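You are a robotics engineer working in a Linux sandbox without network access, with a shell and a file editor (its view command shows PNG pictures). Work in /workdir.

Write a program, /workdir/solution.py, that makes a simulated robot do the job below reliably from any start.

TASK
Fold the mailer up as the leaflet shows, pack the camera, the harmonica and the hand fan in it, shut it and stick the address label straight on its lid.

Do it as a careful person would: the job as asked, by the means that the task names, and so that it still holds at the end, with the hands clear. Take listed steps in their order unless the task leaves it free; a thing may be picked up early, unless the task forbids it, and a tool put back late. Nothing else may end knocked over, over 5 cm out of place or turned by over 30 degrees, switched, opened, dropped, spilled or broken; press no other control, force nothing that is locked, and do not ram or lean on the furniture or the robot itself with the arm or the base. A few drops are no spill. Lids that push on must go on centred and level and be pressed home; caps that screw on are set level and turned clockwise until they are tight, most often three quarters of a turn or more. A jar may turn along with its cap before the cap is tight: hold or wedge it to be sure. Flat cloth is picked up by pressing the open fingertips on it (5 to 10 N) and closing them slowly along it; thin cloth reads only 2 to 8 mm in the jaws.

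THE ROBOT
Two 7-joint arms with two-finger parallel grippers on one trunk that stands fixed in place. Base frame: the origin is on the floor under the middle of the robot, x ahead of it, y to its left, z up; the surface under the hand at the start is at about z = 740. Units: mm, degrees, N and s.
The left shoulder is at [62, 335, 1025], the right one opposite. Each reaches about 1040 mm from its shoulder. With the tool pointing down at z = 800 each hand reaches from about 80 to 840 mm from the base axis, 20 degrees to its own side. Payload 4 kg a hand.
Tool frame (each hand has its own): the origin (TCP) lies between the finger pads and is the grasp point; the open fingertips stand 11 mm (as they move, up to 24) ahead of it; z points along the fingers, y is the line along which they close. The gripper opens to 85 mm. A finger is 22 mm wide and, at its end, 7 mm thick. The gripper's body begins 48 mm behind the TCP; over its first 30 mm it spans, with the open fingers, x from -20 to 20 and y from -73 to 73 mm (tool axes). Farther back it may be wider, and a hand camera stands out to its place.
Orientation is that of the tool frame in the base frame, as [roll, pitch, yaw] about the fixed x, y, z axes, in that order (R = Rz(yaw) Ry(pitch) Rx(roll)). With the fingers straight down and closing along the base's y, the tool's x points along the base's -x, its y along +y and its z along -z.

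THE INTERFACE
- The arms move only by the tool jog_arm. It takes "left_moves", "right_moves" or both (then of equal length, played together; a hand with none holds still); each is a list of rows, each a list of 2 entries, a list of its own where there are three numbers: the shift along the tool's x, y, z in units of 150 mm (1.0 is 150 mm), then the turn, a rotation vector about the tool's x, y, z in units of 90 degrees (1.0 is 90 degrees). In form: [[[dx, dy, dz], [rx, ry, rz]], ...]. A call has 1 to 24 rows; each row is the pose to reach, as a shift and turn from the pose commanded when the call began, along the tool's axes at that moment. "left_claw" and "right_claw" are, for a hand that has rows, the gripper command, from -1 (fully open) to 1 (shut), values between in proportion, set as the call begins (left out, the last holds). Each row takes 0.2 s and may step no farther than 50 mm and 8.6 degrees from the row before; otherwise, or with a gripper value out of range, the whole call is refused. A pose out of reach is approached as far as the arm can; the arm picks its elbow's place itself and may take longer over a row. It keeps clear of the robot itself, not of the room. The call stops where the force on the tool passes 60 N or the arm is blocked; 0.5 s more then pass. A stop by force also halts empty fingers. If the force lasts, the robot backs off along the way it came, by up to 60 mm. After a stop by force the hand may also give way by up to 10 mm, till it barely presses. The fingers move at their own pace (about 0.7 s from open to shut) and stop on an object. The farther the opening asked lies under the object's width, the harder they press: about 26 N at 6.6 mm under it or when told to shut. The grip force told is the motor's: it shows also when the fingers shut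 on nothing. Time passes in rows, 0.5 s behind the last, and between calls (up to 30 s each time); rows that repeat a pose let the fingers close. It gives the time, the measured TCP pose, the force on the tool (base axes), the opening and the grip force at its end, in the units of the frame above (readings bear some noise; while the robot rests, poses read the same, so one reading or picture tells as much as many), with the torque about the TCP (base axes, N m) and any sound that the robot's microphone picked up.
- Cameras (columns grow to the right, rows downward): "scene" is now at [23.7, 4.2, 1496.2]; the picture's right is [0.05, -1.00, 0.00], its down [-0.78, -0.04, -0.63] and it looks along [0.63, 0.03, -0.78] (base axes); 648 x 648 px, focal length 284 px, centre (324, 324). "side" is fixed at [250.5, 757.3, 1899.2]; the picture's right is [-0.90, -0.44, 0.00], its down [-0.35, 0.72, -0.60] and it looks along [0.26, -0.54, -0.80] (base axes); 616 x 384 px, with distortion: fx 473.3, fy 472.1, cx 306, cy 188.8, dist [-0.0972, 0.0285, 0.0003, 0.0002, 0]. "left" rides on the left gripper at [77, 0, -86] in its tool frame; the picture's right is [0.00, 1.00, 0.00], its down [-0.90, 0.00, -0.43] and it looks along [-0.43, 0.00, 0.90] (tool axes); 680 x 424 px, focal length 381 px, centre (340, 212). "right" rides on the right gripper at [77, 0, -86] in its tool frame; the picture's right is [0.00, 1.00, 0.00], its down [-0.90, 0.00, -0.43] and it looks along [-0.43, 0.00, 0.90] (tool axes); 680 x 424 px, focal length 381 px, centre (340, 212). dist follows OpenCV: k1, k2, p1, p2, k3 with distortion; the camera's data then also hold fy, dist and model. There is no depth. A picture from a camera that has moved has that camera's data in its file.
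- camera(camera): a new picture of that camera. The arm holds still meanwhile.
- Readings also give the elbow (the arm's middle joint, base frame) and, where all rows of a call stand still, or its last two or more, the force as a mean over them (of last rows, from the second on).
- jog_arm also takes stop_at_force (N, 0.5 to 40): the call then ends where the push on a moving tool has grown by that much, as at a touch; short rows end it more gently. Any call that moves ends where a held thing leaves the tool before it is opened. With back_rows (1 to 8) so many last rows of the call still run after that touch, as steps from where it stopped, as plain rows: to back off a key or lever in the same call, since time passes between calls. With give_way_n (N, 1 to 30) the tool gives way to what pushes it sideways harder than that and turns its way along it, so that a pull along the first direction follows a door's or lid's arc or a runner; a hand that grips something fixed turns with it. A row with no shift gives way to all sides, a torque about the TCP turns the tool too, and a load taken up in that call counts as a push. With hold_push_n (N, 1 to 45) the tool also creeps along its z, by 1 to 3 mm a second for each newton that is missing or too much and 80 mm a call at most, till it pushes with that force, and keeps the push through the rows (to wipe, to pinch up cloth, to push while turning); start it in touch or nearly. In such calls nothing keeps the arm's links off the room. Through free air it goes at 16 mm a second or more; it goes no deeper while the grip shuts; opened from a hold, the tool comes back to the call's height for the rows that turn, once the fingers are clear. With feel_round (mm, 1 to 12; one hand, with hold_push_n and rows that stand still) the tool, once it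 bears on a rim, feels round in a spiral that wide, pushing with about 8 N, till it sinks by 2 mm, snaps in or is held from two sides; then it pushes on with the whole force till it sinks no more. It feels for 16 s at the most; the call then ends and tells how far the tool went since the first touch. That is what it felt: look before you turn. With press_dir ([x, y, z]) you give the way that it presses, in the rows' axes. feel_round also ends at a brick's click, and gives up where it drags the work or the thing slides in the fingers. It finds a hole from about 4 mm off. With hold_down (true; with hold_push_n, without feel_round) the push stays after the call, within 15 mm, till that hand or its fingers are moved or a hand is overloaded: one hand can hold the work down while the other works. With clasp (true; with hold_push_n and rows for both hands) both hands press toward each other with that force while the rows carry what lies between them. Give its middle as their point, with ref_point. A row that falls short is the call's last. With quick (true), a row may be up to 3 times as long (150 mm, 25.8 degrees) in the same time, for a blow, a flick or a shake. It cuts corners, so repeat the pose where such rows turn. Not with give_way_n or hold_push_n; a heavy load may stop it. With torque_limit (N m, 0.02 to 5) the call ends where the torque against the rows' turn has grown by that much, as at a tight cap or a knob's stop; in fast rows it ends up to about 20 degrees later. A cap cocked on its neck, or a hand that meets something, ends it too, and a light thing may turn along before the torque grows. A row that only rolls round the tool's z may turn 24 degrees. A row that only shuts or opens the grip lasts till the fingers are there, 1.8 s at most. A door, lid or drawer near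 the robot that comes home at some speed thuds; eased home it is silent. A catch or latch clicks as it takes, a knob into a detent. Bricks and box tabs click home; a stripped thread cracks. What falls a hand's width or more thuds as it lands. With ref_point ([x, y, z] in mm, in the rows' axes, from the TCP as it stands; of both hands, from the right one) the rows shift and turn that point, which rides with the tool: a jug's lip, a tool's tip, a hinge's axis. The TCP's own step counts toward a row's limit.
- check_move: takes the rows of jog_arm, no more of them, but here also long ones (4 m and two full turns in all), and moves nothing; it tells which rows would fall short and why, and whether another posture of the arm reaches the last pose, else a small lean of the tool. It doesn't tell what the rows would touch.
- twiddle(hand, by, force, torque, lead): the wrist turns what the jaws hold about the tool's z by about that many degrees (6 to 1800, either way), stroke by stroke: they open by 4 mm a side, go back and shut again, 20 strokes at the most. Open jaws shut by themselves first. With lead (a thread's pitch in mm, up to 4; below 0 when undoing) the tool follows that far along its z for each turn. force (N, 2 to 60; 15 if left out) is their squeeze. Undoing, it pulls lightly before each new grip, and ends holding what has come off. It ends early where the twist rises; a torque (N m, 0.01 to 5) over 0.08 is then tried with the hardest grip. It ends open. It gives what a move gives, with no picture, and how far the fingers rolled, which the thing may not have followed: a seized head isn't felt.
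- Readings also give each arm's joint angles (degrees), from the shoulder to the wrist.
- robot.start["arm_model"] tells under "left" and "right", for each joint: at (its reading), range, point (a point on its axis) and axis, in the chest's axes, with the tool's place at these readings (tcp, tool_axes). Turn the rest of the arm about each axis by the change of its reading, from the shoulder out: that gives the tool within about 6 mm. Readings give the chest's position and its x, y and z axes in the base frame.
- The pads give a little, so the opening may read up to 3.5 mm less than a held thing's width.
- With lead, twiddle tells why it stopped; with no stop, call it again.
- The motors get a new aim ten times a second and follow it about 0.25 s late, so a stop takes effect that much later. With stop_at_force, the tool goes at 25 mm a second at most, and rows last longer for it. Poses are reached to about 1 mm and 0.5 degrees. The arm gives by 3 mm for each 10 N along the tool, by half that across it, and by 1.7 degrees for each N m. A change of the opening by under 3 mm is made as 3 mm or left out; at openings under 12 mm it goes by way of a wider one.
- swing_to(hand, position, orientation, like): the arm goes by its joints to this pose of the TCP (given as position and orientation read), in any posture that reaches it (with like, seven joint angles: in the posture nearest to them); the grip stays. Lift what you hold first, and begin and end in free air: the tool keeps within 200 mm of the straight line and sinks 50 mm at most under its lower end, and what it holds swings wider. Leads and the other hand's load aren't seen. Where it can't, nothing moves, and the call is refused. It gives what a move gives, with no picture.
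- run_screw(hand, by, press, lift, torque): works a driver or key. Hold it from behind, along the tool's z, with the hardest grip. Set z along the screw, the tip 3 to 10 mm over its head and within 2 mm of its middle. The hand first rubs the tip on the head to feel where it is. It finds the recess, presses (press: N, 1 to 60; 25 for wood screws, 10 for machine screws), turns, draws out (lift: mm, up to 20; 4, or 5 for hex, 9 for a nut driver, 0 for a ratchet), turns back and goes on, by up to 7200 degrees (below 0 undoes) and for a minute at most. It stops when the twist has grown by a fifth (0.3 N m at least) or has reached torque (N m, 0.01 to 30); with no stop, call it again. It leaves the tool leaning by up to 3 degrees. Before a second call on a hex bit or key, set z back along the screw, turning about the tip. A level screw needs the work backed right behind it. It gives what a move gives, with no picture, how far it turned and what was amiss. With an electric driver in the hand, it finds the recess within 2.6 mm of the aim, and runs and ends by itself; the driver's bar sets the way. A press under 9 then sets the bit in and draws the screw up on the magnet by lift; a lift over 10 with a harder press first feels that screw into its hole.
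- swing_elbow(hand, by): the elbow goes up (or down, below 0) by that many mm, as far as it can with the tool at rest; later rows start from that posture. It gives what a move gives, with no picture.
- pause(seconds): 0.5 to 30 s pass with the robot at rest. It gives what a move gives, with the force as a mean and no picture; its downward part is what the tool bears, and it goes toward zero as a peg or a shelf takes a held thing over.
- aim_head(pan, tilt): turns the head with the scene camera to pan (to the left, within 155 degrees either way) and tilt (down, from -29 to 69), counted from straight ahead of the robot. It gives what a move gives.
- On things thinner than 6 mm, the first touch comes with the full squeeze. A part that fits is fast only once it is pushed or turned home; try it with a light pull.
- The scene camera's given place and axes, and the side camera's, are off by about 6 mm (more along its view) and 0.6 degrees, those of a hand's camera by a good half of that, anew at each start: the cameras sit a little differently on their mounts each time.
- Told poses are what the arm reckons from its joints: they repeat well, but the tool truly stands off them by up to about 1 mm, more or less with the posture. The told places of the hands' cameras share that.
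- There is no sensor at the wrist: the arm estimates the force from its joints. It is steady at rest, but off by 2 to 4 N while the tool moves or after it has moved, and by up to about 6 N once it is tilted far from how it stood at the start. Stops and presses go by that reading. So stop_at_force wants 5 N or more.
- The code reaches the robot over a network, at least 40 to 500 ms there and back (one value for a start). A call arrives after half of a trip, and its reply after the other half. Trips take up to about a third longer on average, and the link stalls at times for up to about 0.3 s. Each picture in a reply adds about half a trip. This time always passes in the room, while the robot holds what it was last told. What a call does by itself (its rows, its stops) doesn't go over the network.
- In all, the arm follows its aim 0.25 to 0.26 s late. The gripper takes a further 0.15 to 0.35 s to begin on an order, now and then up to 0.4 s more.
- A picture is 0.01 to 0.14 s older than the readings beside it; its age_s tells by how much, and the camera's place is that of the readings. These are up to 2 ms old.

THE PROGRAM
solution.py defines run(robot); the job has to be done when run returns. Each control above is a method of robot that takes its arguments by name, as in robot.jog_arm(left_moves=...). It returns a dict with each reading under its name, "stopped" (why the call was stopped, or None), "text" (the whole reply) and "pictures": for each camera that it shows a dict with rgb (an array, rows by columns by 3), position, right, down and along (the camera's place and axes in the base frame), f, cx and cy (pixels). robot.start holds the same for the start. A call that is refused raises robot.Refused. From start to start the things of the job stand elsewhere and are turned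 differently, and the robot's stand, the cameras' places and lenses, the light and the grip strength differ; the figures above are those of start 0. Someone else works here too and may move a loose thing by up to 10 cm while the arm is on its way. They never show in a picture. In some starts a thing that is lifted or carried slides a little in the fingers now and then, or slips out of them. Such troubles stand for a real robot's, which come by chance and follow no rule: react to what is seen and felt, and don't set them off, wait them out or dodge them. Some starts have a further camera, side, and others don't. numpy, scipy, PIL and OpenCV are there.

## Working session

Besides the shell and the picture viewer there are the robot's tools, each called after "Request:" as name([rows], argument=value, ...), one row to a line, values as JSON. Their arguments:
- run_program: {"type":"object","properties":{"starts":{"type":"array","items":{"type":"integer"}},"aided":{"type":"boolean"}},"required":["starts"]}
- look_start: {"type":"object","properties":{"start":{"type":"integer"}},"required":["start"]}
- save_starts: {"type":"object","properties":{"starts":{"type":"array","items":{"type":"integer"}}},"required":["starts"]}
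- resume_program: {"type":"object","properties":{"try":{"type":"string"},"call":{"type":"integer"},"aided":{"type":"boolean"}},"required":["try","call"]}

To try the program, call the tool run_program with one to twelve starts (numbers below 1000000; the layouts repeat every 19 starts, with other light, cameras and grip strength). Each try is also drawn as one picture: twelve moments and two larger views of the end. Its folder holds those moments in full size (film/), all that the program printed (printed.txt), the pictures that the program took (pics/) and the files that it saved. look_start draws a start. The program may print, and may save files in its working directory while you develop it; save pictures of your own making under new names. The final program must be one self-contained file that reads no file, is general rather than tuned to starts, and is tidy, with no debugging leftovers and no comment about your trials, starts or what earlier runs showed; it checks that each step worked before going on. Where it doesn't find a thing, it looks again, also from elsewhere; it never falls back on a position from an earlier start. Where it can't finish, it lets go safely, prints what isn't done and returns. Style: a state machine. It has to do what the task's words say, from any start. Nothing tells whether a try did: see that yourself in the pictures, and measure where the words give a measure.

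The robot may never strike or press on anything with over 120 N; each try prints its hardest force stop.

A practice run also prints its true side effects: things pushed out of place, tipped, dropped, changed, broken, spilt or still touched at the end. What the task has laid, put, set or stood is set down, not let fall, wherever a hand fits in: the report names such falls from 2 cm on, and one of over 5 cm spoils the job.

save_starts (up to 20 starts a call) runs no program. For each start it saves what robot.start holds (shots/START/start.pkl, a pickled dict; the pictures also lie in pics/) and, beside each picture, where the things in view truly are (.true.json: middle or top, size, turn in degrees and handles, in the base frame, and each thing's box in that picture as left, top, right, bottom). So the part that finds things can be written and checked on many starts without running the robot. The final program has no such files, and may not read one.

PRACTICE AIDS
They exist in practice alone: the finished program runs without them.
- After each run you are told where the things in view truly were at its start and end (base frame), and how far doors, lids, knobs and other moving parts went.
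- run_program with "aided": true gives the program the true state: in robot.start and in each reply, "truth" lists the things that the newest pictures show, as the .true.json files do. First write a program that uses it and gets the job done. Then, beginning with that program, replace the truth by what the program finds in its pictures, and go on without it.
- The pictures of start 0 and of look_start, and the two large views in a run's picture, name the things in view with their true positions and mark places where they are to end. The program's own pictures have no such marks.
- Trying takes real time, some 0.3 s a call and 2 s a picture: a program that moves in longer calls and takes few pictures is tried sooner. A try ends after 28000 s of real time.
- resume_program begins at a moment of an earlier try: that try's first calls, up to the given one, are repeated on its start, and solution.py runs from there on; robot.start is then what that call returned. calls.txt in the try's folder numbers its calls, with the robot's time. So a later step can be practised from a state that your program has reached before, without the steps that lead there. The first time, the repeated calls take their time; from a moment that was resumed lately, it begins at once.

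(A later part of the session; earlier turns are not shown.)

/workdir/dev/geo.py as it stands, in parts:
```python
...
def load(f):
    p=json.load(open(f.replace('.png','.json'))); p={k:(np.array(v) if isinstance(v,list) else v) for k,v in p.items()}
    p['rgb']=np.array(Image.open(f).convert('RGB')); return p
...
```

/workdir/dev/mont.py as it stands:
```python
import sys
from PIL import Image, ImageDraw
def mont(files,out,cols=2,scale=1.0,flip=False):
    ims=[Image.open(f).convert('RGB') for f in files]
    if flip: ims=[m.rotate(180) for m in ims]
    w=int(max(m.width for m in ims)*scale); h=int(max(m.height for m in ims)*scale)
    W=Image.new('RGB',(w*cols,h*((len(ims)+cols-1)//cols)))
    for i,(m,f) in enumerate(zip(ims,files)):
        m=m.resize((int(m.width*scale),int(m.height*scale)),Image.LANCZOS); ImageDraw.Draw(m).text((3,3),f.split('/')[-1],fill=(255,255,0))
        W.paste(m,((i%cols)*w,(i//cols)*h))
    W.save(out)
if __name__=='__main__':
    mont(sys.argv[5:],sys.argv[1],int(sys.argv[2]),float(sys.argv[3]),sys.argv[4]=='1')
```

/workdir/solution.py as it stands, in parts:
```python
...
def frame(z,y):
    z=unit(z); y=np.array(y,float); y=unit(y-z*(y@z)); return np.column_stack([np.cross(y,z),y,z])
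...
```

View /workdir/v/b.png

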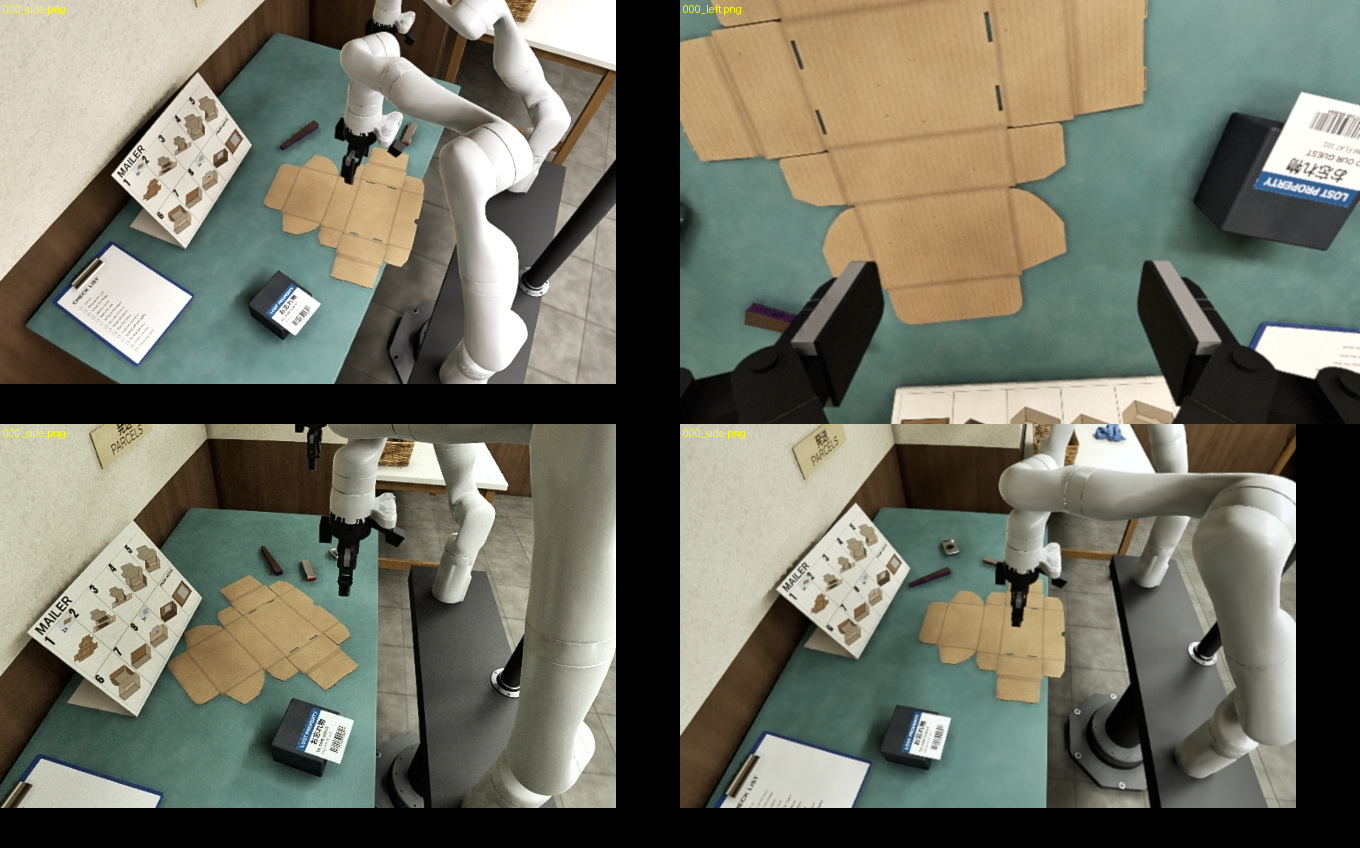

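```bash
cd /workdir && cat > dev/motion.py <<'EOF'
import math

import cv2
import numpy as np
from scipy.spatial.transform import Rotation

TABLE = 740.0
HAND = {1: "left", -1: "right"}
DOWN = np.diag([-1.0, 1.0, -1.0])
HOME_JOINTS = [5.0, 30.0, -30.0, 75.0, 15.0, 80.0, 145.0]


class Trouble(Exception):
    """A step did not work out."""


def sin(degrees):
    return math.sin(math.radians(degrees))


def cos(degrees):
    return math.cos(math.radians(degrees))


def wrap(degrees, period=360.0):
    return (degrees + period / 2) % period - period / 2


def turn(vector):
    """Rotation matrix of a rotation vector in degrees."""
    return Rotation.from_rotvec(np.radians(vector)).as_matrix()


def attitude(yaw, lean=0.0, toward=0.0):
    """Fingers down and turned by yaw, then the wrist leant toward an azimuth."""
    return turn([-lean * sin(toward), lean * cos(toward), 0]) @ turn([0, 0, yaw]) @ DOWN


def split_attitude(axes, side):
    """Yaw, within the range of that arm's wrist, and the lean as a rotation vector."""
    back = -axes[:, 2]
    across = math.hypot(back[0], back[1])
    tilt = np.array([-back[1], back[0], 0]) * math.degrees(math.atan2(across, back[2])) / max(across, 1e-9)
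    flat = turn(-tilt) @ axes @ DOWN
    yaw = math.degrees(math.atan2(flat[1, 0], flat[0, 0]))
    return side * ((side * yaw + 45) % 360 - 45), tilt


def tip_reach(opening):
    """How far the fingertips stand ahead of the TCP."""
    return math.sqrt(57.5 ** 2 - (opening / 2 - 5.7) ** 2) - 33


TIP = (0.0, 0.0, tip_reach(0))


class Frame:
    """Axes on the table: u ahead, v to the left (to the right when mirrored), z up."""

    def __init__(self, x, y, yaw, side=1):
        self.origin = np.array([x, y, TABLE])
        self.yaw = yaw
        self.side = side
        self.axes = turn([0, 0, yaw])

    def mirrored(self, side):
        return Frame(self.origin[0], self.origin[1], self.yaw, side)

    def point(self, u, v, z):
        return self.origin + self.axes @ [u, self.side * v, z]

    def local(self, point):
        return (np.asarray(point) - self.origin) @ self.axes * [1, self.side, 1]

    def pose(self, point, yaw=0.0, lean=0.0, toward=0.0, ref=TIP):
        """The tool pose that puts the tool's point ref on the given point."""
        axes = self.axes @ attitude(self.side * yaw, lean, self.side * toward)
        return self.point(*point) - axes @ [ref[0], self.side * ref[1], ref[2]], axes


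class Arms:
    """Moves the two hands, named by their side (1 left, -1 right), through poses in the base frame."""

    def __init__(self, robot):
        self.robot = robot
        self.reading = robot.start
        self.aim = {side: self.pose(side) for side in HAND}

    def read(self, side, what):
        return np.array(self.reading[f"{HAND[side]}_{what}"], float)

    def pose(self, side):
        axes = Rotation.from_euler("xyz", self.read(side, "orientation"), degrees=True).as_matrix()
        return self.read(side, "position"), axes

    def force(self, side):
        return self.read(side, "contact_force")

    def opening(self, side):
        return float(self.read(side, "grip_width"))

    def note(self, reply):
        self.reading = {**self.reading, **reply}
        return reply

    def steps(self, side, way, step, swing):
        poses = []
        start, axes = self.aim[side]
        for goal, goal_axes in way:
            spin = Rotation.from_matrix(axes.T @ goal_axes).as_rotvec(degrees=True)
            count = max(1, math.ceil(max(np.linalg.norm(goal - start) / step, np.linalg.norm(spin) / swing)))
            poses += [(start + (goal - start) * i / count, axes @ turn(spin * i / count)) for i in range(1, count + 1)]
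            start, axes = goal, goal_axes
        return poses

    def rows(self, side, poses):
        start, axes = self.aim[side]
        return [[((p - start) @ axes / 150).tolist(),
                 (Rotation.from_matrix(axes.T @ r).as_rotvec(degrees=True) / 90).tolist()] for p, r in poses]

    def move(self, ways, grips=None, step=45.0, swing=8.4, **options):
        """Plays each hand's poses, together; gives the reason if the robot stopped early."""
        grips = grips or {}
        paths = {side: self.steps(side, ways.get(side) or [self.aim[side]], step, swing) for side in {*ways, *grips}}
        length = max(map(len, paths.values()))
        for first in range(0, length, 24):
            call, ends = dict(options), {}
            for side, path in paths.items():
                part = (path + path[-1:] * length)[first:min(first + 24, length)]
                call[HAND[side] + "_moves"] = self.rows(side, part)
                ends[side] = part[-1]
                if side in grips and first == 0:
                    call[HAND[side] + "_claw"] = float(np.clip(1 - grips[side] / 42.5, -1, 1))
            stopped = self.note(self.robot.jog_arm(**call))["stopped"]
            if stopped:
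                self.aim.update({side: self.pose(side) for side in paths})
                return stopped
            self.aim.update(ends)
        return None

    def grip(self, grips):
        return self.move({}, grips)

    def shifted(self, side, shift):
        position, axes = self.aim[side]
        return position + shift, axes

    def backed(self, side, distance):
        return self.shifted(side, -distance * self.aim[side][1][:, 2])

    def route(self, side, goal, height):
        """Up to a height over the table, across while turning, and down to the goal."""
        start, axes = self.aim[side]
        a, b = (np.array([p[0], p[1], max(p[2], TABLE + height)]) for p in (start, goal[0]))
        (yaw_a, tilt_a), (yaw_b, tilt_b) = split_attitude(axes, side), split_attitude(goal[1], side)
        spin = math.hypot(yaw_b - yaw_a, np.linalg.norm(tilt_b - tilt_a))
        count = max(1, math.ceil(max(np.linalg.norm(b - a) / 44, spin / 8)))
        way = [(a + (b - a) * k, turn(tilt_a + (tilt_b - tilt_a) * k) @ attitude(yaw_a + (yaw_b - yaw_a) * k))
               for k in np.linspace(0, 1, count + 1)]
        return way + [goal]

    def travel(self, goals, height, grips=None):
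        return self.move({side: self.route(side, goal, height) for side, goal in goals.items()}, grips)

    def picture(self, camera):
        return self.note(self.robot.camera(camera=camera))["pictures"][camera]
EOF
cat > dev/dbg.py <<'EOF'


# ---- development helpers
SH={'mailer ':'','left ':'L','right ':'R','front ':'f','back ':'b','inner wall':'in','outer wall':'out','wall top':'top','lid wing':'wing','tuck flap':'tuck'}
def truth(a): return {t['name']:t for t in a.reading.get('truth',[])}
def tr(a,tag='',joints=False):
    o=[]
    for n,t in truth(a).items():
        if n=='mailer': o.append(f"M{[int(c) for c in t['centre']]}y{t['yaw']+90:.0f}t{t['tilt']}".replace(' ',''))
        elif 'now' in t:
            for k,v in SH.items(): n=n.replace(k,v)
            if abs(t['now'])>1.6: o.append(f"{n}={t['now']:.0f}")
    L=a.reading
    f=lambda s:str([int(round(x)) for x in a.force(s)]).replace(' ','')
    ex=[]
    for s in HAND:
        e=np.linalg.norm(a.pose(s)[0]-a.aim[s][0]); r=np.degrees(Rotation.from_matrix(a.pose(s)[1].T@a.aim[s][1]).magnitude())
        if e>3+0.5*np.linalg.norm(a.force(s)) or r>3: ex.append(f'{HAND[s]} OFF {e:.0f}mm {r:.0f}deg')
        q=a.read(s,'joint angles'); m=np.minimum(q-[-175,-126,-175,2,-175,-117,-175],[175,126,175,145,175,117,175]-q)
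        if joints or m.min()<6: ex.append(HAND[s][0]+str([int(x) for x in q]).replace(' ',''))
    if L['stopped']: ex.append('STOP '+L['stopped'][:100])
    print(tag,f"t{L['t']:.0f}",' '.join(sorted(o)),'FL'+f(1),'FR'+f(-1),*ex,*[l for l in L['text'].split('\n') if 'sound' in l or 'heard' in l or 'click' in l])
CENT={'mailer':(0,0),'mailer back wall':(98.6,0),'mailer front wall':(-98.1,0),'mailer lid':(195.4,0),'mailer tuck flap':(288.6,0)}
for sd,sg in (('left',1),('right',-1)):
    for n,(u,v) in {'back ear':(97.2,128.9),'front ear':(-97.2,128.9),'inner wall':(0,213.2),'lid wing':(196,118.4),'outer wall':(0,137.9),'wall top':(0,175.9)}.items(): CENT[f'mailer {sd} {n}']=(u,sg*v)
def true_box(a):
    T=truth(a)
    flat=[t for n,t in T.items() if n in CENT and t['centre'][2]<742.5]
    if len(flat)<3: m=T['mailer']; return Frame(m['centre'][0],m['centre'][1],m['yaw']+90)
    A=np.array([CENT[t['name']] for t in flat],float); c=np.array([t['centre'][:2] for t in flat],float)
    za=(A-A.mean(0))@[1,1j]; zc=(c-c.mean(0))@[1,1j]; w=(zc*za.conj()).sum(); w/=abs(w)
    o=c.mean(0)@[1,1j]-w*(A.mean(0)@[1,1j])
    return Frame(o.real,o.imag,np.degrees(np.angle(w)))
def ang(a,name,default=None):
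    t=truth(a).get('mailer '+name); return t['now'] if t else default
WORLD=Frame(0,0,0)
def home(a):
    for s in (-1,1):
        if a.read(s,'joint angles')[6]<0:
            p,_=WORLD.mirrored(s).pose((480,230,270))
            a.note(a.robot.swing_to(hand=HAND[s],position=p.tolist(),orientation=[180,0,180],like=HOME_JOINTS)); a.aim[s]=a.pose(s)
EOF
cat > dev/e3.py <<'EOF'
def front_wall(a,box):
    s=1 if box.yaw<0 else -1
    F=box.mirrored(s); V=35; W=38
    ref=(0,W/2,tip_reach(W))
    def arc(phi,r,lean=8,dz=0):
        return F.pose((-64-r*cos(phi)-1.5*sin(phi),V,1.5+r*sin(phi)-1.5*cos(phi)+dz),270,lean,180,(0,-W/2,tip_reach(W)))
    hold=lambda z:F.pose((20,V-5,z),0,45,-90)
    a.travel({-s:hold(30),s:arc(0,72,dz=30)},120,{s:W,-s:0}); tr(a,'above',1)
    a.move({-s:[hold(8),hold(-8)],s:[arc(0,72,dz=6),arc(0,72,dz=-1)]},step=6); tr(a,'down'); print(F.local(a.pose(s)[0]+a.pose(s)[1]@np.array(ref)*[1,1,1]),a.opening(s))
    a.move({s:[arc(0,61.5,dz=-0.5)]},step=3); tr(a,'press')
    a.move({s:[arc(p,61.5) for p in (6,14,22,30)]}); tr(a,'30')
    a.move({s:[arc(p,np.interp(p,[40,80],[61.5,55])) for p in range(38,71,8)]}); tr(a,'70')
    a.move({s:[arc(p,55) for p in range(80,121,8)]}); tr(a,'120')
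    a.move({-s:[hold(10),a.shifted(-s,F.point(0,-60,60)-F.origin),a.shifted(-s,F.point(0,-120,120)-F.origin)]}); tr(a,'holder off')
    a.move({s:[arc(p,55) for p in range(128,153,8)]}); tr(a,'152')
    a.move({s:[arc(p,55) for p in (158,164)]}); tr(a,'164')
    a.move({s:[arc(p,55) for p in range(156,60,-10)]+[arc(70,85)]}); tr(a,'rel')
def run(robot):
    a=Arms(robot); box=true_box(a); home(a); tr(a,'home',1)
    front_wall(a,box)
EOF
cat dev/motion.py dev/dbg.py dev/e3.py > solution.py
python3 - <<'EOF'
import sys; sys.path.insert(0,'dev')
from motion import *
R=attitude(270,8,180); print(R.round(2))
print(split_attitude(R,1), split_attitude(attitude(-270,8,180),-1))
print(tip_reach(0),tip_reach(85),tip_reach(38))
EOF
```

```text
[[ 0.    0.99  0.14]
 [ 1.   -0.   -0.  ]
 [ 0.    0.14 -0.99]]
(270.0, array([-9.79717439e-16, -8.00000000e+00,  0.00000000e+00])) (-270.0, array([-9.79717439e-16, -8.00000000e+00,  0.00000000e+00]))
24.216780755299403 11.181557238286658 22.94068287034044
```

Request:
run_program(starts=[18,7], aided=true)

```text
start 18: the program ran to its end; ended at 25 s after 11 calls; force stops 0; side effects: none; picture: runs/013_start18/film.png
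truly, at the start (base frame, mm): mailer middle [478.0, 45.0, 741.0], turned -92.0 degrees; camera middle [452.0, -350.0, 750.0], turned 123.0 degrees; mailer inside top [482.0, 45.0, 743.0], turned -92.0 degrees; harmonica middle [566.0, -276.0, 749.0], turned -61.0 degrees; hand fan middle [787.0, -295.0, 748.0], turned 117.0 degrees; address label middle [469.0, 398.0, 815.0], turned -85.0 degrees; mailer left wall top middle [485.0, 220.0, 741.0], turned to 0.0 degrees (shut 90.0, open 0.0); mailer left outer wall middle [484.0, 183.0, 741.0], turned to 0.0 degrees (shut 90.0, open 0.0); mailer left inner wall middle [487.0, 258.0, 741.0], turned to 0.0 degrees (shut 90.0, open 0.0); mailer right inner wall middle [470.0, -168.0, 741.0], turned to 0.0 degrees (shut 90.0, open 0.0); mailer left back ear middle [580.0, 170.0, 741.0], turned to 0.0 degrees (shut 90.0, open 0.0); mailer right wall top middle [471.0, -131.0, 741.0], turned to 0.0 degrees (shut 90.0, open 0.0); mailer left front ear middle [386.0, 177.0, 741.0], turned to -0.0 degrees (shut 90.0, open 0.0); label feeder middle [507.0, 401.0, 777.0], turned -85.0 degrees; mailer right outer wall middle [473.0, -93.0, 741.0], turned to 0.0 degrees (shut 90.0, open 0.0); mailer back wall middle [577.0, 41.0, 741.0], turned to -0.0 degrees (shut 90.0, open 0.0)
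truly, at the end (base frame, mm): mailer middle [480.0, 46.0, 741.0], turned -92.0 degrees; camera middle [452.0, -350.0, 750.0], turned 123.0 degrees; mailer inside top [484.0, 46.0, 743.0], turned -92.0 degrees; harmonica middle [566.0, -276.0, 749.0], turned -61.0 degrees; address label middle [469.0, 398.0, 815.0], turned -85.0 degrees; mailer front wall middle [382.0, 50.0, 742.0], turned to 0.0 degrees (shut 90.0, open 0.0); mailer right outer wall middle [474.0, -92.0, 742.0], turned to 0.0 degrees (shut 90.0, open 0.0); mailer left front ear middle [389.0, 179.0, 742.0], turned to 0.0 degrees (shut 90.0, open 0.0); mailer right wall top middle [473.0, -130.0, 742.0], turned to -0.0 degrees (shut 90.0, open 0.0); mailer right back ear middle [572.0, -87.0, 742.0], turned to 0.0 degrees (shut 90.0, open 0.0); mailer right inner wall middle [471.0, -167.0, 742.0], turned to -0.0 degrees (shut 90.0, open 0.0); mailer left outer wall middle [486.0, 184.0, 742.0], turned to 0.1 degrees (shut 90.0, open 0.0); mailer right front ear middle [378.0, -78.0, 742.0], turned to 0.0 degrees (shut 90.0, open 0.0); mailer back wall middle [579.0, 42.0, 741.0], turned to 0.0 degrees (shut 90.0, open 0.0); mailer left wall top middle [488.0, 222.0, 742.0], turned to -0.0 degrees (shut 90.0, open 0.0); mailer right lid wing middle [671.0, -80.0, 742.0], turned to -0.0 degrees (shut 90.0, open 0.0)
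truly, parts that move: mailer left wall top turns from 90 (shut) to 0 (open) degrees: 0 at the start, 0 to 0 on the way, -0 at the end; mailer left outer wall turns from 90 (shut) to 0 (open) degrees: 0 at the start, 0 to 0.1 on the way, 0.1 at the end; mailer left inner wall turns from 90 (shut) to 0 (open) degrees: 0 at the start, 0 to 0 on the way, 0 at the end; mailer right inner wall turns from 90 (shut) to 0 (open) degrees: 0 at the start, 0 to 0 on the way, -0 at the end; mailer left back ear turns from 90 (shut) to 0 (open) degrees: 0 at the start, 0 to 0 on the way, 0 at the end; mailer right wall top turns from 90 (shut) to 0 (open) degrees: 0 at the start, 0 to 0 on the way, -0 at the end; mailer left front ear turns from 90 (shut) to 0 (open) degrees: -0 at the start, -0 to -0 on the way, 0 at the end; mailer right outer wall turns from 90 (shut) to 0 (open) degrees: 0 at the start, 0 to 0.1 on the way, 0 at the end
home t0 M[478,45,741]y-2t0 FL[0,0,0] FR[0,0,0] l[-9,26,-39,79,16,79,149] r[-34,36,-77,87,35,85,135]
above t9 M[478,45,741]y-2t0 FL[0,0,1] FR[0,-2,1] l[55,31,16,123,-9,19,-121] r[-12,70,-59,102,49,13,120]
down t11 M[479,45,741]y-2t0 FL[0,1,4] FR[-6,-10,26]
[-98.20716745  34.68168924   5.60383757] 37.9
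press t13 M[479,46,741]y-2t0 FL[-8,2,3] FR[-6,-9,24]
30 t14 M[481,46,741]y-2t0 FL[-2,1,-2] FR[-3,-8,24]
70 t16 M[481,46,741]y-2t0 FL[-2,0,1] FR[-3,-8,24]
120 t18 M[481,46,741]y-2t0 FL[-1,0,0] FR[-3,-8,24]
holder off t20 M[480,46,741]y-2t0 FL[-1,0,0] FR[-1,-2,0]
152 t21 M[480,46,741]y-2t0 FL[-1,0,2] FR[-1,-2,0]
164 t22 M[480,46,741]y-2t0 FL[-2,0,0] FR[-1,-2,0]
rel t25 M[480,46,741]y-2t0 FL[0,0,-1] FR[0,-3,-1]

start 7: the program ran to its end; ended at 23 s after 11 calls; force stops 0; side effects: none; picture: runs/013_start7/film.png
truly, at the start (base frame, mm): mailer middle [448.0, 117.0, 741.0], turned -150.0 degrees; camera middle [310.0, -281.0, 750.0], turned 32.0 degrees; mailer inside top [450.0, 113.0, 743.0], turned -150.0 degrees; harmonica middle [423.0, -309.0, 749.0], turned -123.0 degrees; hand fan middle [588.0, -410.0, 748.0], turned 93.0 degrees; address label middle [444.0, 424.0, 815.0], turned -84.0 degrees; mailer left outer wall middle [567.0, 186.0, 741.0], turned to 0.0 degrees (shut 90.0, open 0.0); mailer left front ear middle [511.0, 265.0, 741.0], turned to -0.0 degrees (shut 90.0, open 0.0); mailer left wall top middle [600.0, 205.0, 741.0], turned to 0.0 degrees (shut 90.0, open 0.0); mailer front wall middle [399.0, 201.0, 741.0], turned to 0.0 degrees (shut 90.0, open 0.0); mailer left inner wall middle [632.0, 223.0, 741.0], turned to 0.0 degrees (shut 90.0, open 0.0); mailer left back ear middle [608.0, 97.0, 741.0], turned to 0.0 degrees (shut 90.0, open 0.0); mailer right lid wing middle [444.0, -112.0, 741.0], turned to 0.0 degrees (shut 90.0, open 0.0); mailer tuck flap middle [593.0, -133.0, 741.0], turned to -0.0 degrees (shut 90.0, open 0.0); mailer back wall middle [497.0, 31.0, 741.0], turned to -0.0 degrees (shut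 90.0, open 0.0); mailer lid middle [546.0, -53.0, 741.0], turned to -0.0 degrees (shut 90.0, open 0.0)
truly, at the end (base frame, mm): mailer middle [448.0, 117.0, 741.0], turned -150.0 degrees; camera middle [310.0, -281.0, 750.0], turned 32.0 degrees; mailer inside top [450.0, 113.0, 743.0], turned -150.0 degrees; harmonica middle [423.0, -309.0, 749.0], turned -123.0 degrees; hand fan middle [588.0, -410.0, 748.0], turned 93.0 degrees; address label middle [444.0, 424.0, 815.0], turned -84.0 degrees; mailer front wall middle [399.0, 202.0, 742.0], turned to 0.1 degrees (shut 90.0, open 0.0); mailer right outer wall middle [329.0, 48.0, 742.0], turned to 0.0 degrees (shut 90.0, open 0.0); mailer left front ear middle [511.0, 265.0, 742.0], turned to 0.0 degrees (shut 90.0, open 0.0); mailer right wall top middle [296.0, 29.0, 742.0], turned to -0.0 degrees (shut 90.0, open 0.0); mailer right back ear middle [386.0, -32.0, 742.0], turned to 0.0 degrees (shut 90.0, open 0.0); mailer right inner wall middle [264.0, 10.0, 742.0], turned to -0.0 degrees (shut 90.0, open 0.0); mailer left outer wall middle [568.0, 186.0, 742.0], turned to 0.0 degrees (shut 90.0, open 0.0); mailer right front ear middle [288.0, 136.0, 742.0], turned to 0.0 degrees (shut 90.0, open 0.0); mailer back wall middle [498.0, 31.0, 742.0], turned to 0.0 degrees (shut 90.0, open 0.0); mailer left wall top middle [600.0, 205.0, 742.0], turned to -0.0 degrees (shut 90.0, open 0.0)
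truly, parts that move: mailer left outer wall turns from 90 (shut) to 0 (open) degrees: 0 at the start, 0 to 0 on the way, 0 at the end; mailer left front ear turns from 90 (shut) to 0 (open) degrees: -0 at the start, -0 to -0 on the way, 0 at the end; mailer left wall top turns from 90 (shut) to 0 (open) degrees: 0 at the start, 0 to 0 on the way, -0 at the end; mailer front wall turns from 90 (shut) to 0 (open) degrees: 0 at the start, 0 to 0.1 on the way, 0.1 at the end; mailer left inner wall turns from 90 (shut) to 0 (open) degrees: 0 at the start, 0 to 0 on the way, 0 at the end; mailer left back ear turns from 90 (shut) to 0 (open) degrees: 0 at the start, 0 to 0 on the way, 0 at the end; mailer right lid wing turns from 90 (shut) to 0 (open) degrees: 0 at the start, 0 to 0 on the way, 0 at the end; mailer tuck flap turns from 90 (shut) to 0 (open) degrees: -0 at the start, -0 to -0 on the way, -0 at the end
home t0 M[448,117,741]y-60t0 FL[0,0,0] FR[0,0,0] l[-12,31,-51,78,24,81,142] r[-23,30,-59,83,26,81,143]
above t8 M[448,117,741]y-60t0 FL[0,1,2] FR[-2,-1,-1] l[6,30,-4,125,-12,19,-28] r[80,52,35,118,6,-23,47]
down t10 M[448,117,741]y-60t0 FL[0,0,2] FR[-9,-6,26]
[-98.2709354   34.6586072    5.08851353] 38.8
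press t12 M[448,117,741]y-60t0 FL[-5,8,0] FR[-8,-6,25]
30 t13 M[449,117,741]y-60t0 FL[0,0,-1] FR[-8,-6,25]
70 t15 M[449,117,741]y-60t0 FL[-1,0,-1] FR[-8,-6,25]
120 t16 M[449,117,741]y-60t0 FL[-2,0,0] FR[-8,-6,25]
holder off t18 M[448,117,741]y-60t0 FL[-2,0,-1] FR[1,1,-1]
152 t20 M[448,117,741]y-60t0 FL[-1,0,0] FR[1,0,-1]
164 t20 M[448,117,741]y-60t0 FL[-1,0,0] FR[1,0,-1]
rel t23 M[448,117,741]y-60t0 FL[-1,-1,2] FR[0,1,-1]
```

```bash
cd /workdir && cat > dev/e4.py <<'EOF'
def run(robot):
    a=Arms(robot); box=true_box(a); home(a)
    F=box.mirrored(1)
    def rep(tag,s=1):
        a.move({s:[a.aim[s]]*3}); tr(a,tag); p,R=a.pose(s); print('    tip',F.local(p+R@np.array(TIP)).round(1),a.force(s))
    P=lambda u,v,z:F.pose((u,v,z),0)
    # pad on the table
    a.travel({1:P(150,220,20)},100,{1:0}); a.move({1:[P(150,220,2)]},step=6); rep('free')
    a.move({1:[P(150,220,-7)]},step=3); rep('table press')
    a.move({1:[P(170,220,-7)]},step=3); rep('table +u')
    a.move({1:[P(190,220,-7)]},step=3); rep('table +u')
    a.move({1:[P(150,220,-7)]},step=3); rep('table -u')
    # drag the card
    a.travel({1:P(0,0,20)},60); a.move({1:[P(0,0,5)]},step=6); rep('free')
    a.move({1:[P(0,0,-4)]},step=3); rep('card press')
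    a.move({1:[P(-20,0,-4)]},step=3); rep('card -u')
    a.move({1:[P(-40,0,-4)]},step=3); rep('card -u')
    a.move({1:[P(0,0,-4)]},step=3); rep('card +u')
    # pad on a held card
    a.move({1:[P(0,0,30)]})
    F=true_box(a)
    a.travel({1:P(0,190,20),-1:F.mirrored(-1).pose((0,60,20),0,20,90)},60,{-1:0})
    a.move({1:[P(0,190,5)],-1:[F.mirrored(-1).pose((0,60,-10),0,20,90)]},step=4); rep('held')
    a.move({1:[P(0,190,-1)]},step=3); rep('press')
    a.move({1:[P(0,215,-1)]},step=3); rep('+v')
    a.move({1:[P(0,190,-1)]},step=3); rep('-v')
EOF
cat dev/motion.py dev/dbg.py dev/e4.py > solution.py
```

```text
(no output)
```

Request:
run_program(starts=[18], aided=true)

```text
start 18: the program ran to its end; ended at 56 s after 32 calls; force stops 0; side effects: return box is still touched; return box left inner is still touched; picture: runs/014_start18/film.png
truly, at the start (base frame, mm): mailer middle [478.0, 45.0, 741.0], turned -92.0 degrees; camera middle [452.0, -350.0, 750.0], turned 123.0 degrees; mailer inside top [482.0, 45.0, 743.0], turned -92.0 degrees; harmonica middle [566.0, -276.0, 749.0], turned -61.0 degrees; hand fan middle [787.0, -295.0, 748.0], turned 117.0 degrees; address label middle [469.0, 398.0, 815.0], turned -85.0 degrees; mailer left wall top middle [485.0, 220.0, 741.0], turned to 0.0 degrees (shut 90.0, open 0.0); mailer left outer wall middle [484.0, 183.0, 741.0], turned to 0.0 degrees (shut 90.0, open 0.0); mailer left inner wall middle [487.0, 258.0, 741.0], turned to 0.0 degrees (shut 90.0, open 0.0); mailer right inner wall middle [470.0, -168.0, 741.0], turned to 0.0 degrees (shut 90.0, open 0.0); mailer left back ear middle [580.0, 170.0, 741.0], turned to 0.0 degrees (shut 90.0, open 0.0); mailer right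 wall top middle [471.0, -131.0, 741.0], turned to 0.0 degrees (shut 90.0, open 0.0); mailer left front ear middle [386.0, 177.0, 741.0], turned to -0.0 degrees (shut 90.0, open 0.0); label feeder middle [507.0, 401.0, 777.0], turned -85.0 degrees; mailer right outer wall middle [473.0, -93.0, 741.0], turned to 0.0 degrees (shut 90.0, open 0.0); mailer back wall middle [577.0, 41.0, 741.0], turned to -0.0 degrees (shut 90.0, open 0.0)
truly, at the end (base frame, mm): mailer middle [476.0, 44.0, 741.0], turned -92.0 degrees; camera middle [452.0, -350.0, 750.0], turned 123.0 degrees; mailer inside top [480.0, 44.0, 743.0], turned -92.0 degrees; harmonica middle [566.0, -276.0, 749.0], turned -61.0 degrees; hand fan middle [787.0, -295.0, 748.0], turned 117.0 degrees; address label middle [469.0, 398.0, 815.0], turned -85.0 degrees; mailer left wall top middle [482.0, 219.0, 741.0], turned to -0.1 degrees (shut 90.0, open 0.0); mailer left inner wall middle [484.0, 257.0, 741.0], turned to 0.1 degrees (shut 90.0, open 0.0); mailer left outer wall middle [481.0, 182.0, 741.0], turned to -0.0 degrees (shut 90.0, open 0.0); mailer right outer wall middle [472.0, -94.0, 741.0], turned to 0.0 degrees (shut 90.0, open 0.0); mailer right wall top middle [471.0, -132.0, 742.0], turned to -0.0 degrees (shut 90.0, open 0.0); mailer right front ear middle [375.0, -82.0, 742.0], turned to 0.0 degrees (shut 90.0, open 0.0); mailer right back ear middle [569.0, -88.0, 742.0], turned to 0.1 degrees (shut 90.0, open 0.0); mailer left back ear middle [578.0, 169.0, 742.0], turned to 0.0 degrees (shut 90.0, open 0.0); mailer left front ear middle [384.0, 176.0, 742.0], turned to 0.0 degrees (shut 90.0, open 0.0); mailer front wall middle [378.0, 47.0, 742.0], turned to 0.1 degrees (shut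 90.0, open 0.0)
truly, parts that move: mailer left wall top turns from 90 (shut) to 0 (open) degrees: 0 at the start, -0.1 to 0 on the way, -0.1 at the end; mailer left outer wall turns from 90 (shut) to 0 (open) degrees: 0 at the start, 0 to 0 on the way, -0 at the end; mailer left inner wall turns from 90 (shut) to 0 (open) degrees: 0 at the start, 0 to 0.1 on the way, 0.1 at the end; mailer right inner wall turns from 90 (shut) to 0 (open) degrees: 0 at the start, 0 to 0 on the way, 0 at the end; mailer left back ear turns from 90 (shut) to 0 (open) degrees: 0 at the start, 0 to 0 on the way, 0 at the end; mailer right wall top turns from 90 (shut) to 0 (open) degrees: 0 at the start, 0 to 0 on the way, -0 at the end; mailer left front ear turns from 90 (shut) to 0 (open) degrees: -0 at the start, -0 to -0 on the way, 0 at the end; mailer right outer wall turns from 90 (shut) to 0 (open) degrees: 0 at the start, 0 to 0 on the way, 0 at the end
free t6 M[478,45,741]y-2t0 FL[-1,0,1] FR[-1,0,1]
    tip [150.4 219.6   2.1] [-1.3 -0.5  1.3]
table press t9 M[478,45,741]y-2t0 FL[-4,1,11] FR[-1,0,1]
    tip [150.3 219.7  -0.6] [-3.8  1.1 10.7]
table +u t12 M[478,45,741]y-2t0 FL[-8,1,11] FR[0,0,0]
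    tip [168.5 219.4  -0.6] [-8.4  1.  11.1]
table +u t15 M[478,45,741]y-2t0 FL[-9,0,10] FR[0,0,0]
    tip [189.4 219.5  -0.7] [-9.1  0.1  9.8]
table -u t20 M[478,45,741]y-2t0 FL[5,1,6] FR[-1,0,0] left OFF 8mm 1deg
    tip [154.8 219.8  -0.5] [4.9 0.6 6.5]
free t25 M[478,45,741]y-2t0 FL[0,2,1] FR[0,-1,1]
    tip [ 0.3 -0.2  5.3] [-0.4  2.2  0.9]
card press t28 M[478,45,741]y-2t0 FL[-3,4,13] FR[0,-1,1]
    tip [0.4 0.  2.2] [-3.   3.9 12.7]
card -u t31 M[470,44,741]y-2t0 FL[5,0,9] FR[0,-1,1]
    tip [-15.2  -0.5   2.2] [5.3 0.2 8.6]
card -u t34 M[459,45,741]y-2t0 FL[5,0,10] FR[0,1,2]
    tip [-35.   -0.7   2.3] [ 5.4  0.1 10.1]
card +u t39 M[476,43,741]y-2t0 FL[-8,-1,12] FR[-1,0,2]
    tip [-1.9 -1.8  2.1] [-7.5 -0.9 12.1]
held t46 M[476,44,741]y-2t0 FL[-1,0,0] FR[-5,-7,28]
    tip [ -0.2 190.2   5.6] [-1.   0.1  0.5]
press t49 M[476,44,741]y-2t0 FL[-3,2,7] FR[-5,-7,27]
    tip [1.000e-01 1.898e+02 2.200e+00] [-2.7  2.1  7.4]
+v t53 M[476,44,741]y-2t0 FL[0,-5,5] FR[-5,-7,27]
    tip [  1.  212.8   2.3] [ 0.4 -4.6  4.8]
-v t56 M[476,44,741]y-2t0 FL[-2,6,5] FR[-5,-6,27]
    tip [  0.7 191.9   2.4] [-1.7  5.5  5. ]
```

```bash
cd /workdir && cat > dev/e5.py <<'EOF'
def run(robot):
    a=Arms(robot); box=true_box(a); home(a)
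    s=1; F=box.mirrored(s); V=35; W=38
    ref=(0,-W/2,tip_reach(W))
    def rep(tag):
        a.move({s:[a.aim[s]]*3}); p,R=a.pose(s); T=truth(a)
        print(tag,'tip',F.local(p+R@np.array(ref)).round(1),a.force(s),'w',a.opening(s),'wall',ang(a,'front wall'),T['mailer']['centre'] if 'mailer' in T else None)
    hold=lambda z:F.pose((20,V-5,z),0,45,-90)
    first=True
    for lean,over in ((8,7),(2,9),(16,9)):
        P=lambda u,z:F.pose((u,V,z),270,lean,180,ref)
        if first:
            a.travel({-s:hold(30),s:P(-137,30)},120,{s:W,-s:0}); a.picture('left'); first=False
            a.move({-s:[hold(8),hold(-10)]},step=6)
        a.move({s:[P(-137,30),P(-137,6)]}); rep('free'); z0=7.3*sin(lean)-1
        a.move({s:[P(-137,z0)]},step=4); rep('down')
        a.move({s:[P(-131.5+over,z0)]},step=3); rep('press'); a.picture('left')
        for z in (1,2,3,4,6,9):
            a.move({s:[P(-131.5+over,z0+z)]}); rep(f'  up{z}')
        a.move({s:[P(-140,z0+9)]})
EOF
cat dev/motion.py dev/dbg.py dev/e5.py > solution.py
```

```text
(no output)
```

Request:
run_program(starts=[18], aided=true)

```text
start 18: the program ran to its end; ended at 78 s after 64 calls; force stops 0; side effects: return box is still touched; picture: runs/015_start18/film.png
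truly, at the start (base frame, mm): mailer middle [478.0, 45.0, 741.0], turned -92.0 degrees; camera middle [452.0, -350.0, 750.0], turned 123.0 degrees; mailer inside top [482.0, 45.0, 743.0], turned -92.0 degrees; harmonica middle [566.0, -276.0, 749.0], turned -61.0 degrees; hand fan middle [787.0, -295.0, 748.0], turned 117.0 degrees; address label middle [469.0, 398.0, 815.0], turned -85.0 degrees; mailer left wall top middle [485.0, 220.0, 741.0], turned to 0.0 degrees (shut 90.0, open 0.0); mailer left outer wall middle [484.0, 183.0, 741.0], turned to 0.0 degrees (shut 90.0, open 0.0); mailer left inner wall middle [487.0, 258.0, 741.0], turned to 0.0 degrees (shut 90.0, open 0.0); mailer right inner wall middle [470.0, -168.0, 741.0], turned to 0.0 degrees (shut 90.0, open 0.0); mailer left back ear middle [580.0, 170.0, 741.0], turned to 0.0 degrees (shut 90.0, open 0.0); mailer right wall top middle [471.0, -131.0, 741.0], turned to 0.0 degrees (shut 90.0, open 0.0); mailer left front ear middle [386.0, 177.0, 741.0], turned to -0.0 degrees (shut 90.0, open 0.0); label feeder middle [507.0, 401.0, 777.0], turned -85.0 degrees; mailer right outer wall middle [473.0, -93.0, 741.0], turned to 0.0 degrees (shut 90.0, open 0.0); mailer back wall middle [577.0, 41.0, 741.0], turned to -0.0 degrees (shut 90.0, open 0.0)
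truly, at the end (base frame, mm): mailer middle [481.0, 47.0, 741.0], turned -92.0 degrees; camera middle [452.0, -350.0, 750.0], turned 123.0 degrees; mailer inside top [485.0, 47.0, 743.0], turned -92.0 degrees; harmonica middle [566.0, -276.0, 749.0], turned -61.0 degrees; address label middle [469.0, 398.0, 815.0], turned -85.0 degrees; mailer front wall middle [383.0, 51.0, 741.0], turned to 0.0 degrees (shut 90.0, open 0.0); mailer back wall middle [580.0, 43.0, 741.0], turned to 0.0 degrees (shut 90.0, open 0.0); mailer left front ear middle [389.0, 180.0, 742.0], turned to 0.0 degrees (shut 90.0, open 0.0); mailer left outer wall middle [487.0, 185.0, 742.0], turned to 0.2 degrees (shut 90.0, open 0.0); mailer left back ear middle [584.0, 171.0, 742.0], turned to 0.0 degrees (shut 90.0, open 0.0); mailer right outer wall middle [475.0, -91.0, 742.0], turned to 0.0 degrees (shut 90.0, open 0.0); mailer right back ear middle [573.0, -86.0, 742.0], turned to 0.0 degrees (shut 90.0, open 0.0); mailer left wall top middle [489.0, 223.0, 742.0], turned to -0.0 degrees (shut 90.0, open 0.0); mailer right front ear middle [379.0, -78.0, 742.0], turned to 0.0 degrees (shut 90.0, open 0.0); mailer lid middle [676.0, 39.0, 742.0], turned to -0.0 degrees (shut 90.0, open 0.0); mailer right wall top middle [474.0, -129.0, 742.0], turned to -0.0 degrees (shut 90.0, open 0.0)
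truly, parts that move: mailer left wall top turns from 90 (shut) to 0 (open) degrees: 0 at the start, 0 to 0 on the way, -0 at the end; mailer left outer wall turns from 90 (shut) to 0 (open) degrees: 0 at the start, 0 to 0.2 on the way, 0.2 at the end; mailer left inner wall turns from 90 (shut) to 0 (open) degrees: 0 at the start, 0 to 0 on the way, 0 at the end; mailer right inner wall turns from 90 (shut) to 0 (open) degrees: 0 at the start, 0 to 0 on the way, 0 at the end; mailer left back ear turns from 90 (shut) to 0 (open) degrees: 0 at the start, 0 to 0 on the way, 0 at the end; mailer right wall top turns from 90 (shut) to 0 (open) degrees: 0 at the start, 0 to 0 on the way, -0 at the end; mailer left front ear turns from 90 (shut) to 0 (open) degrees: -0 at the start, -0 to -0 on the way, 0 at the end; mailer right outer wall turns from 90 (shut) to 0 (open) degrees: 0 at the start, 0 to 0 on the way, 0 at the end
free tip [-137.1   35.4    7. ] [-1.7  0.8  0. ] w 37.9 wall 0.0 [478.0, 45.0, 741.0]
down tip [-136.8   34.9    0.7] [-0.4  0.7  1.6] w 37.9 wall 0.0 [479.0, 45.0, 741.0]
press tip [-129.6   36.     0.2] [-9.4  1.1  1.8] w 39.2 wall 0.0 [480.0, 46.0, 741.0]
  up1 tip [-129.3   36.2    0.2] [-9.   0.9 -0.1] w 39.2 wall 0.0 [480.0, 46.0, 741.0]
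  up2 tip [-129.3   36.1    0.6] [-8.8  2.6 -0.4] w 39.2 wall 0.6 [481.0, 46.0, 741.0]
  up3 tip [-129.    36.6    1.7] [-8.9  2.  -0.7] w 39.2 wall 1.2 [481.0, 46.0, 741.0]
  up4 tip [-128.9   36.5    2.9] [-8.8  3.  -0.9] w 39.2 wall 2.3 [481.0, 46.0, 741.0]
  up6 tip [-128.9   36.6    4.7] [-7.1  3.3 -1.4] w 38.8 wall 3.7 [481.0, 46.0, 741.0]
  up9 tip [-128.5   36.6    7.8] [-6.3  3.7 -2.3] w 38.8 wall 6.3 [481.0, 46.0, 741.0]
free tip [-137.4   35.3    6.6] [-2.2  1.4  2. ] w 37.9 wall 0.1 [481.0, 47.0, 741.0]
down tip [-137.4   34.9    1. ] [-3.   1.5  4.3] w 37.9 wall 0.0 [481.0, 47.0, 741.0]
press tip [-124.5   34.8    2.2] [-6.9  1.1  6.6] w 38.8 wall -0.0 [481.0, 47.0, 741.0]
  up1 tip [-124.5   34.9    2.2] [-6.8  1.   6.5] w 38.8 wall -0.0 [481.0, 47.0, 741.0]
  up2 tip [-123.3   35.     2.4] [-4.6  0.4  2.8] w 38.4 wall 0.0 [481.0, 47.0, 741.0]
  up3 tip [-122.3   34.9    2.6] [-2.3  1.   0.3] w 37.9 wall 0.0 [481.0, 47.0, 741.0]
  up4 tip [-122.8   34.9    4. ] [-2.1  1.1 -1. ] w 37.9 wall 0.0 [481.0, 47.0, 741.0]
  up6 tip [-122.4   34.8    6. ] [-1.2  1.4 -1.4] w 37.9 wall 0.0 [481.0, 47.0, 741.0]
  up9 tip [-123.    34.6    8.8] [-0.4  1.2 -2.3] w 37.9 wall 0.0 [481.0, 47.0, 741.0]
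free tip [-137.6   35.6    6.4] [-0.1  0.8  0.8] w 37.9 wall 0.0 [481.0, 47.0, 741.0]
down tip [-137.4   35.     1.4] [0.  1.7 1.1] w 37.9 wall 0.0 [481.0, 47.0, 741.0]
press tip [-123.8   35.     3.2] [-5.   1.1  5.4] w 38.4 wall -0.0 [481.0, 47.0, 741.0]
  up1 tip [-122.8   35.     3.6] [-3.6  1.3  2.7] w 38.4 wall 0.0 [481.0, 47.0, 741.0]
  up2 tip [-123.    35.     3.9] [-1.7  1.5  0.2] w 37.9 wall 0.0 [481.0, 47.0, 741.0]
  up3 tip [-122.5   34.7    4.4] [-1.9  1.  -0.5] w 37.9 wall 0.0 [481.0, 47.0, 741.0]
  up4 tip [-122.8   34.8    5.7] [-1.5  1.  -0.4] w 37.9 wall 0.0 [481.0, 47.0, 741.0]
  up6 tip [-122.2   34.5    7.9] [-0.6  0.2 -1.4] w 37.9 wall 0.0 [481.0, 47.0, 741.0]
  up9 tip [-122.8   35.2   10.6] [-0.1  0.5 -2.2] w 37.9 wall 0.0 [481.0, 47.0, 741.0]
```

```bash
cd /workdir && python3 dev/mont.py v/b.png 2 1.0 0 shots/7/pics/000_scene.png shots/8/pics/000_scene.png shots/7/pics/000_side.png shots/8/pics/000_side.png
cat > dev/edge0.py <<'EOF'
import pickle,numpy as np,cv2,json
for s in range(19):
    st=pickle.load(open(f'shots/{s}/start.pkl','rb')); p=st['pictures']['scene']
    xx,yy=np.meshgrid(np.arange(0,1200.),np.arange(-500,500.,5),indexing='ij')
    P=np.stack([xx,yy,np.full_like(xx,740)],-1)-p['position']
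    d=P@p['along']; x=p['cx']+p['f']*(P@p['right'])/d-.5; y=p['cy']+p['f']*(P@p['down'])/d-.5
    im=cv2.remap(p['rgb'],x.astype('f4'),y.astype('f4'),cv2.INTER_LINEAR).astype(float)
    teal=(im[...,1]-im[...,0]>15)
    e=np.nonzero(teal.mean(1)>0.2)[0]
    th={t['name']:t for t in json.load(open(f'shots/{s}/pics/000_scene.true.json'))['things']}
    m=th['mailer']
    print(s,'edge',e[0],'far',e[-1],'mailer',m['centre'][:2],m['yaw']+90,'dx',m['centre'][0]-e[0])
EOF
python3 dev/edge0.py
```

```text
0 edge 313 far 1096 mailer [420.0, -34.0] 7.0 dx 107.0
1 edge 270 far 1052 mailer [404.0, -94.0] 18.0 dx 134.0
2 edge 266 far 1040 mailer [373.0, -15.0] 1.0 dx 107.0
3 edge 256 far 1021 mailer [524.0, -70.0] -23.0 dx 268.0
4 edge 262 far 1031 mailer [546.0, -128.0] 48.0 dx 284.0
5 edge 264 far 1054 mailer [393.0, 14.0] 11.0 dx 129.0
6 edge 373 far 1170 mailer [564.0, -92.0] 6.0 dx 191.0
7 edge 220 far 916 mailer [448.0, 117.0] -60.0 dx 228.0
8 edge 210 far 981 mailer [397.0, -11.0] 25.0 dx 187.0
9 edge 283 far 1080 mailer [411.0, 51.0] -30.0 dx 128.0
10 edge 317 far 1092 mailer [477.0, 24.0] -21.0 dx 160.0
11 edge 350 far 1125 mailer [554.0, 13.0] 49.0 dx 204.0
12 edge 311 far 942 mailer [536.0, -117.0] 5.0 dx 225.0
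13 edge 412 far 1199 mailer [505.0, -29.0] 0.0 dx 93.0
14 edge 368 far 1173 mailer [568.0, 44.0] 10.0 dx 200.0
15 edge 349 far 1095 mailer [511.0, -111.0] 15.0 dx 162.0
16 edge 348 far 1119 mailer [558.0, -21.0] 9.0 dx 210.0
17 edge 308 far 1076 mailer [553.0, 98.0] -31.0 dx 245.0
18 edge 316 far 1098 mailer [478.0, 45.0] -2.0 dx 162.0
```

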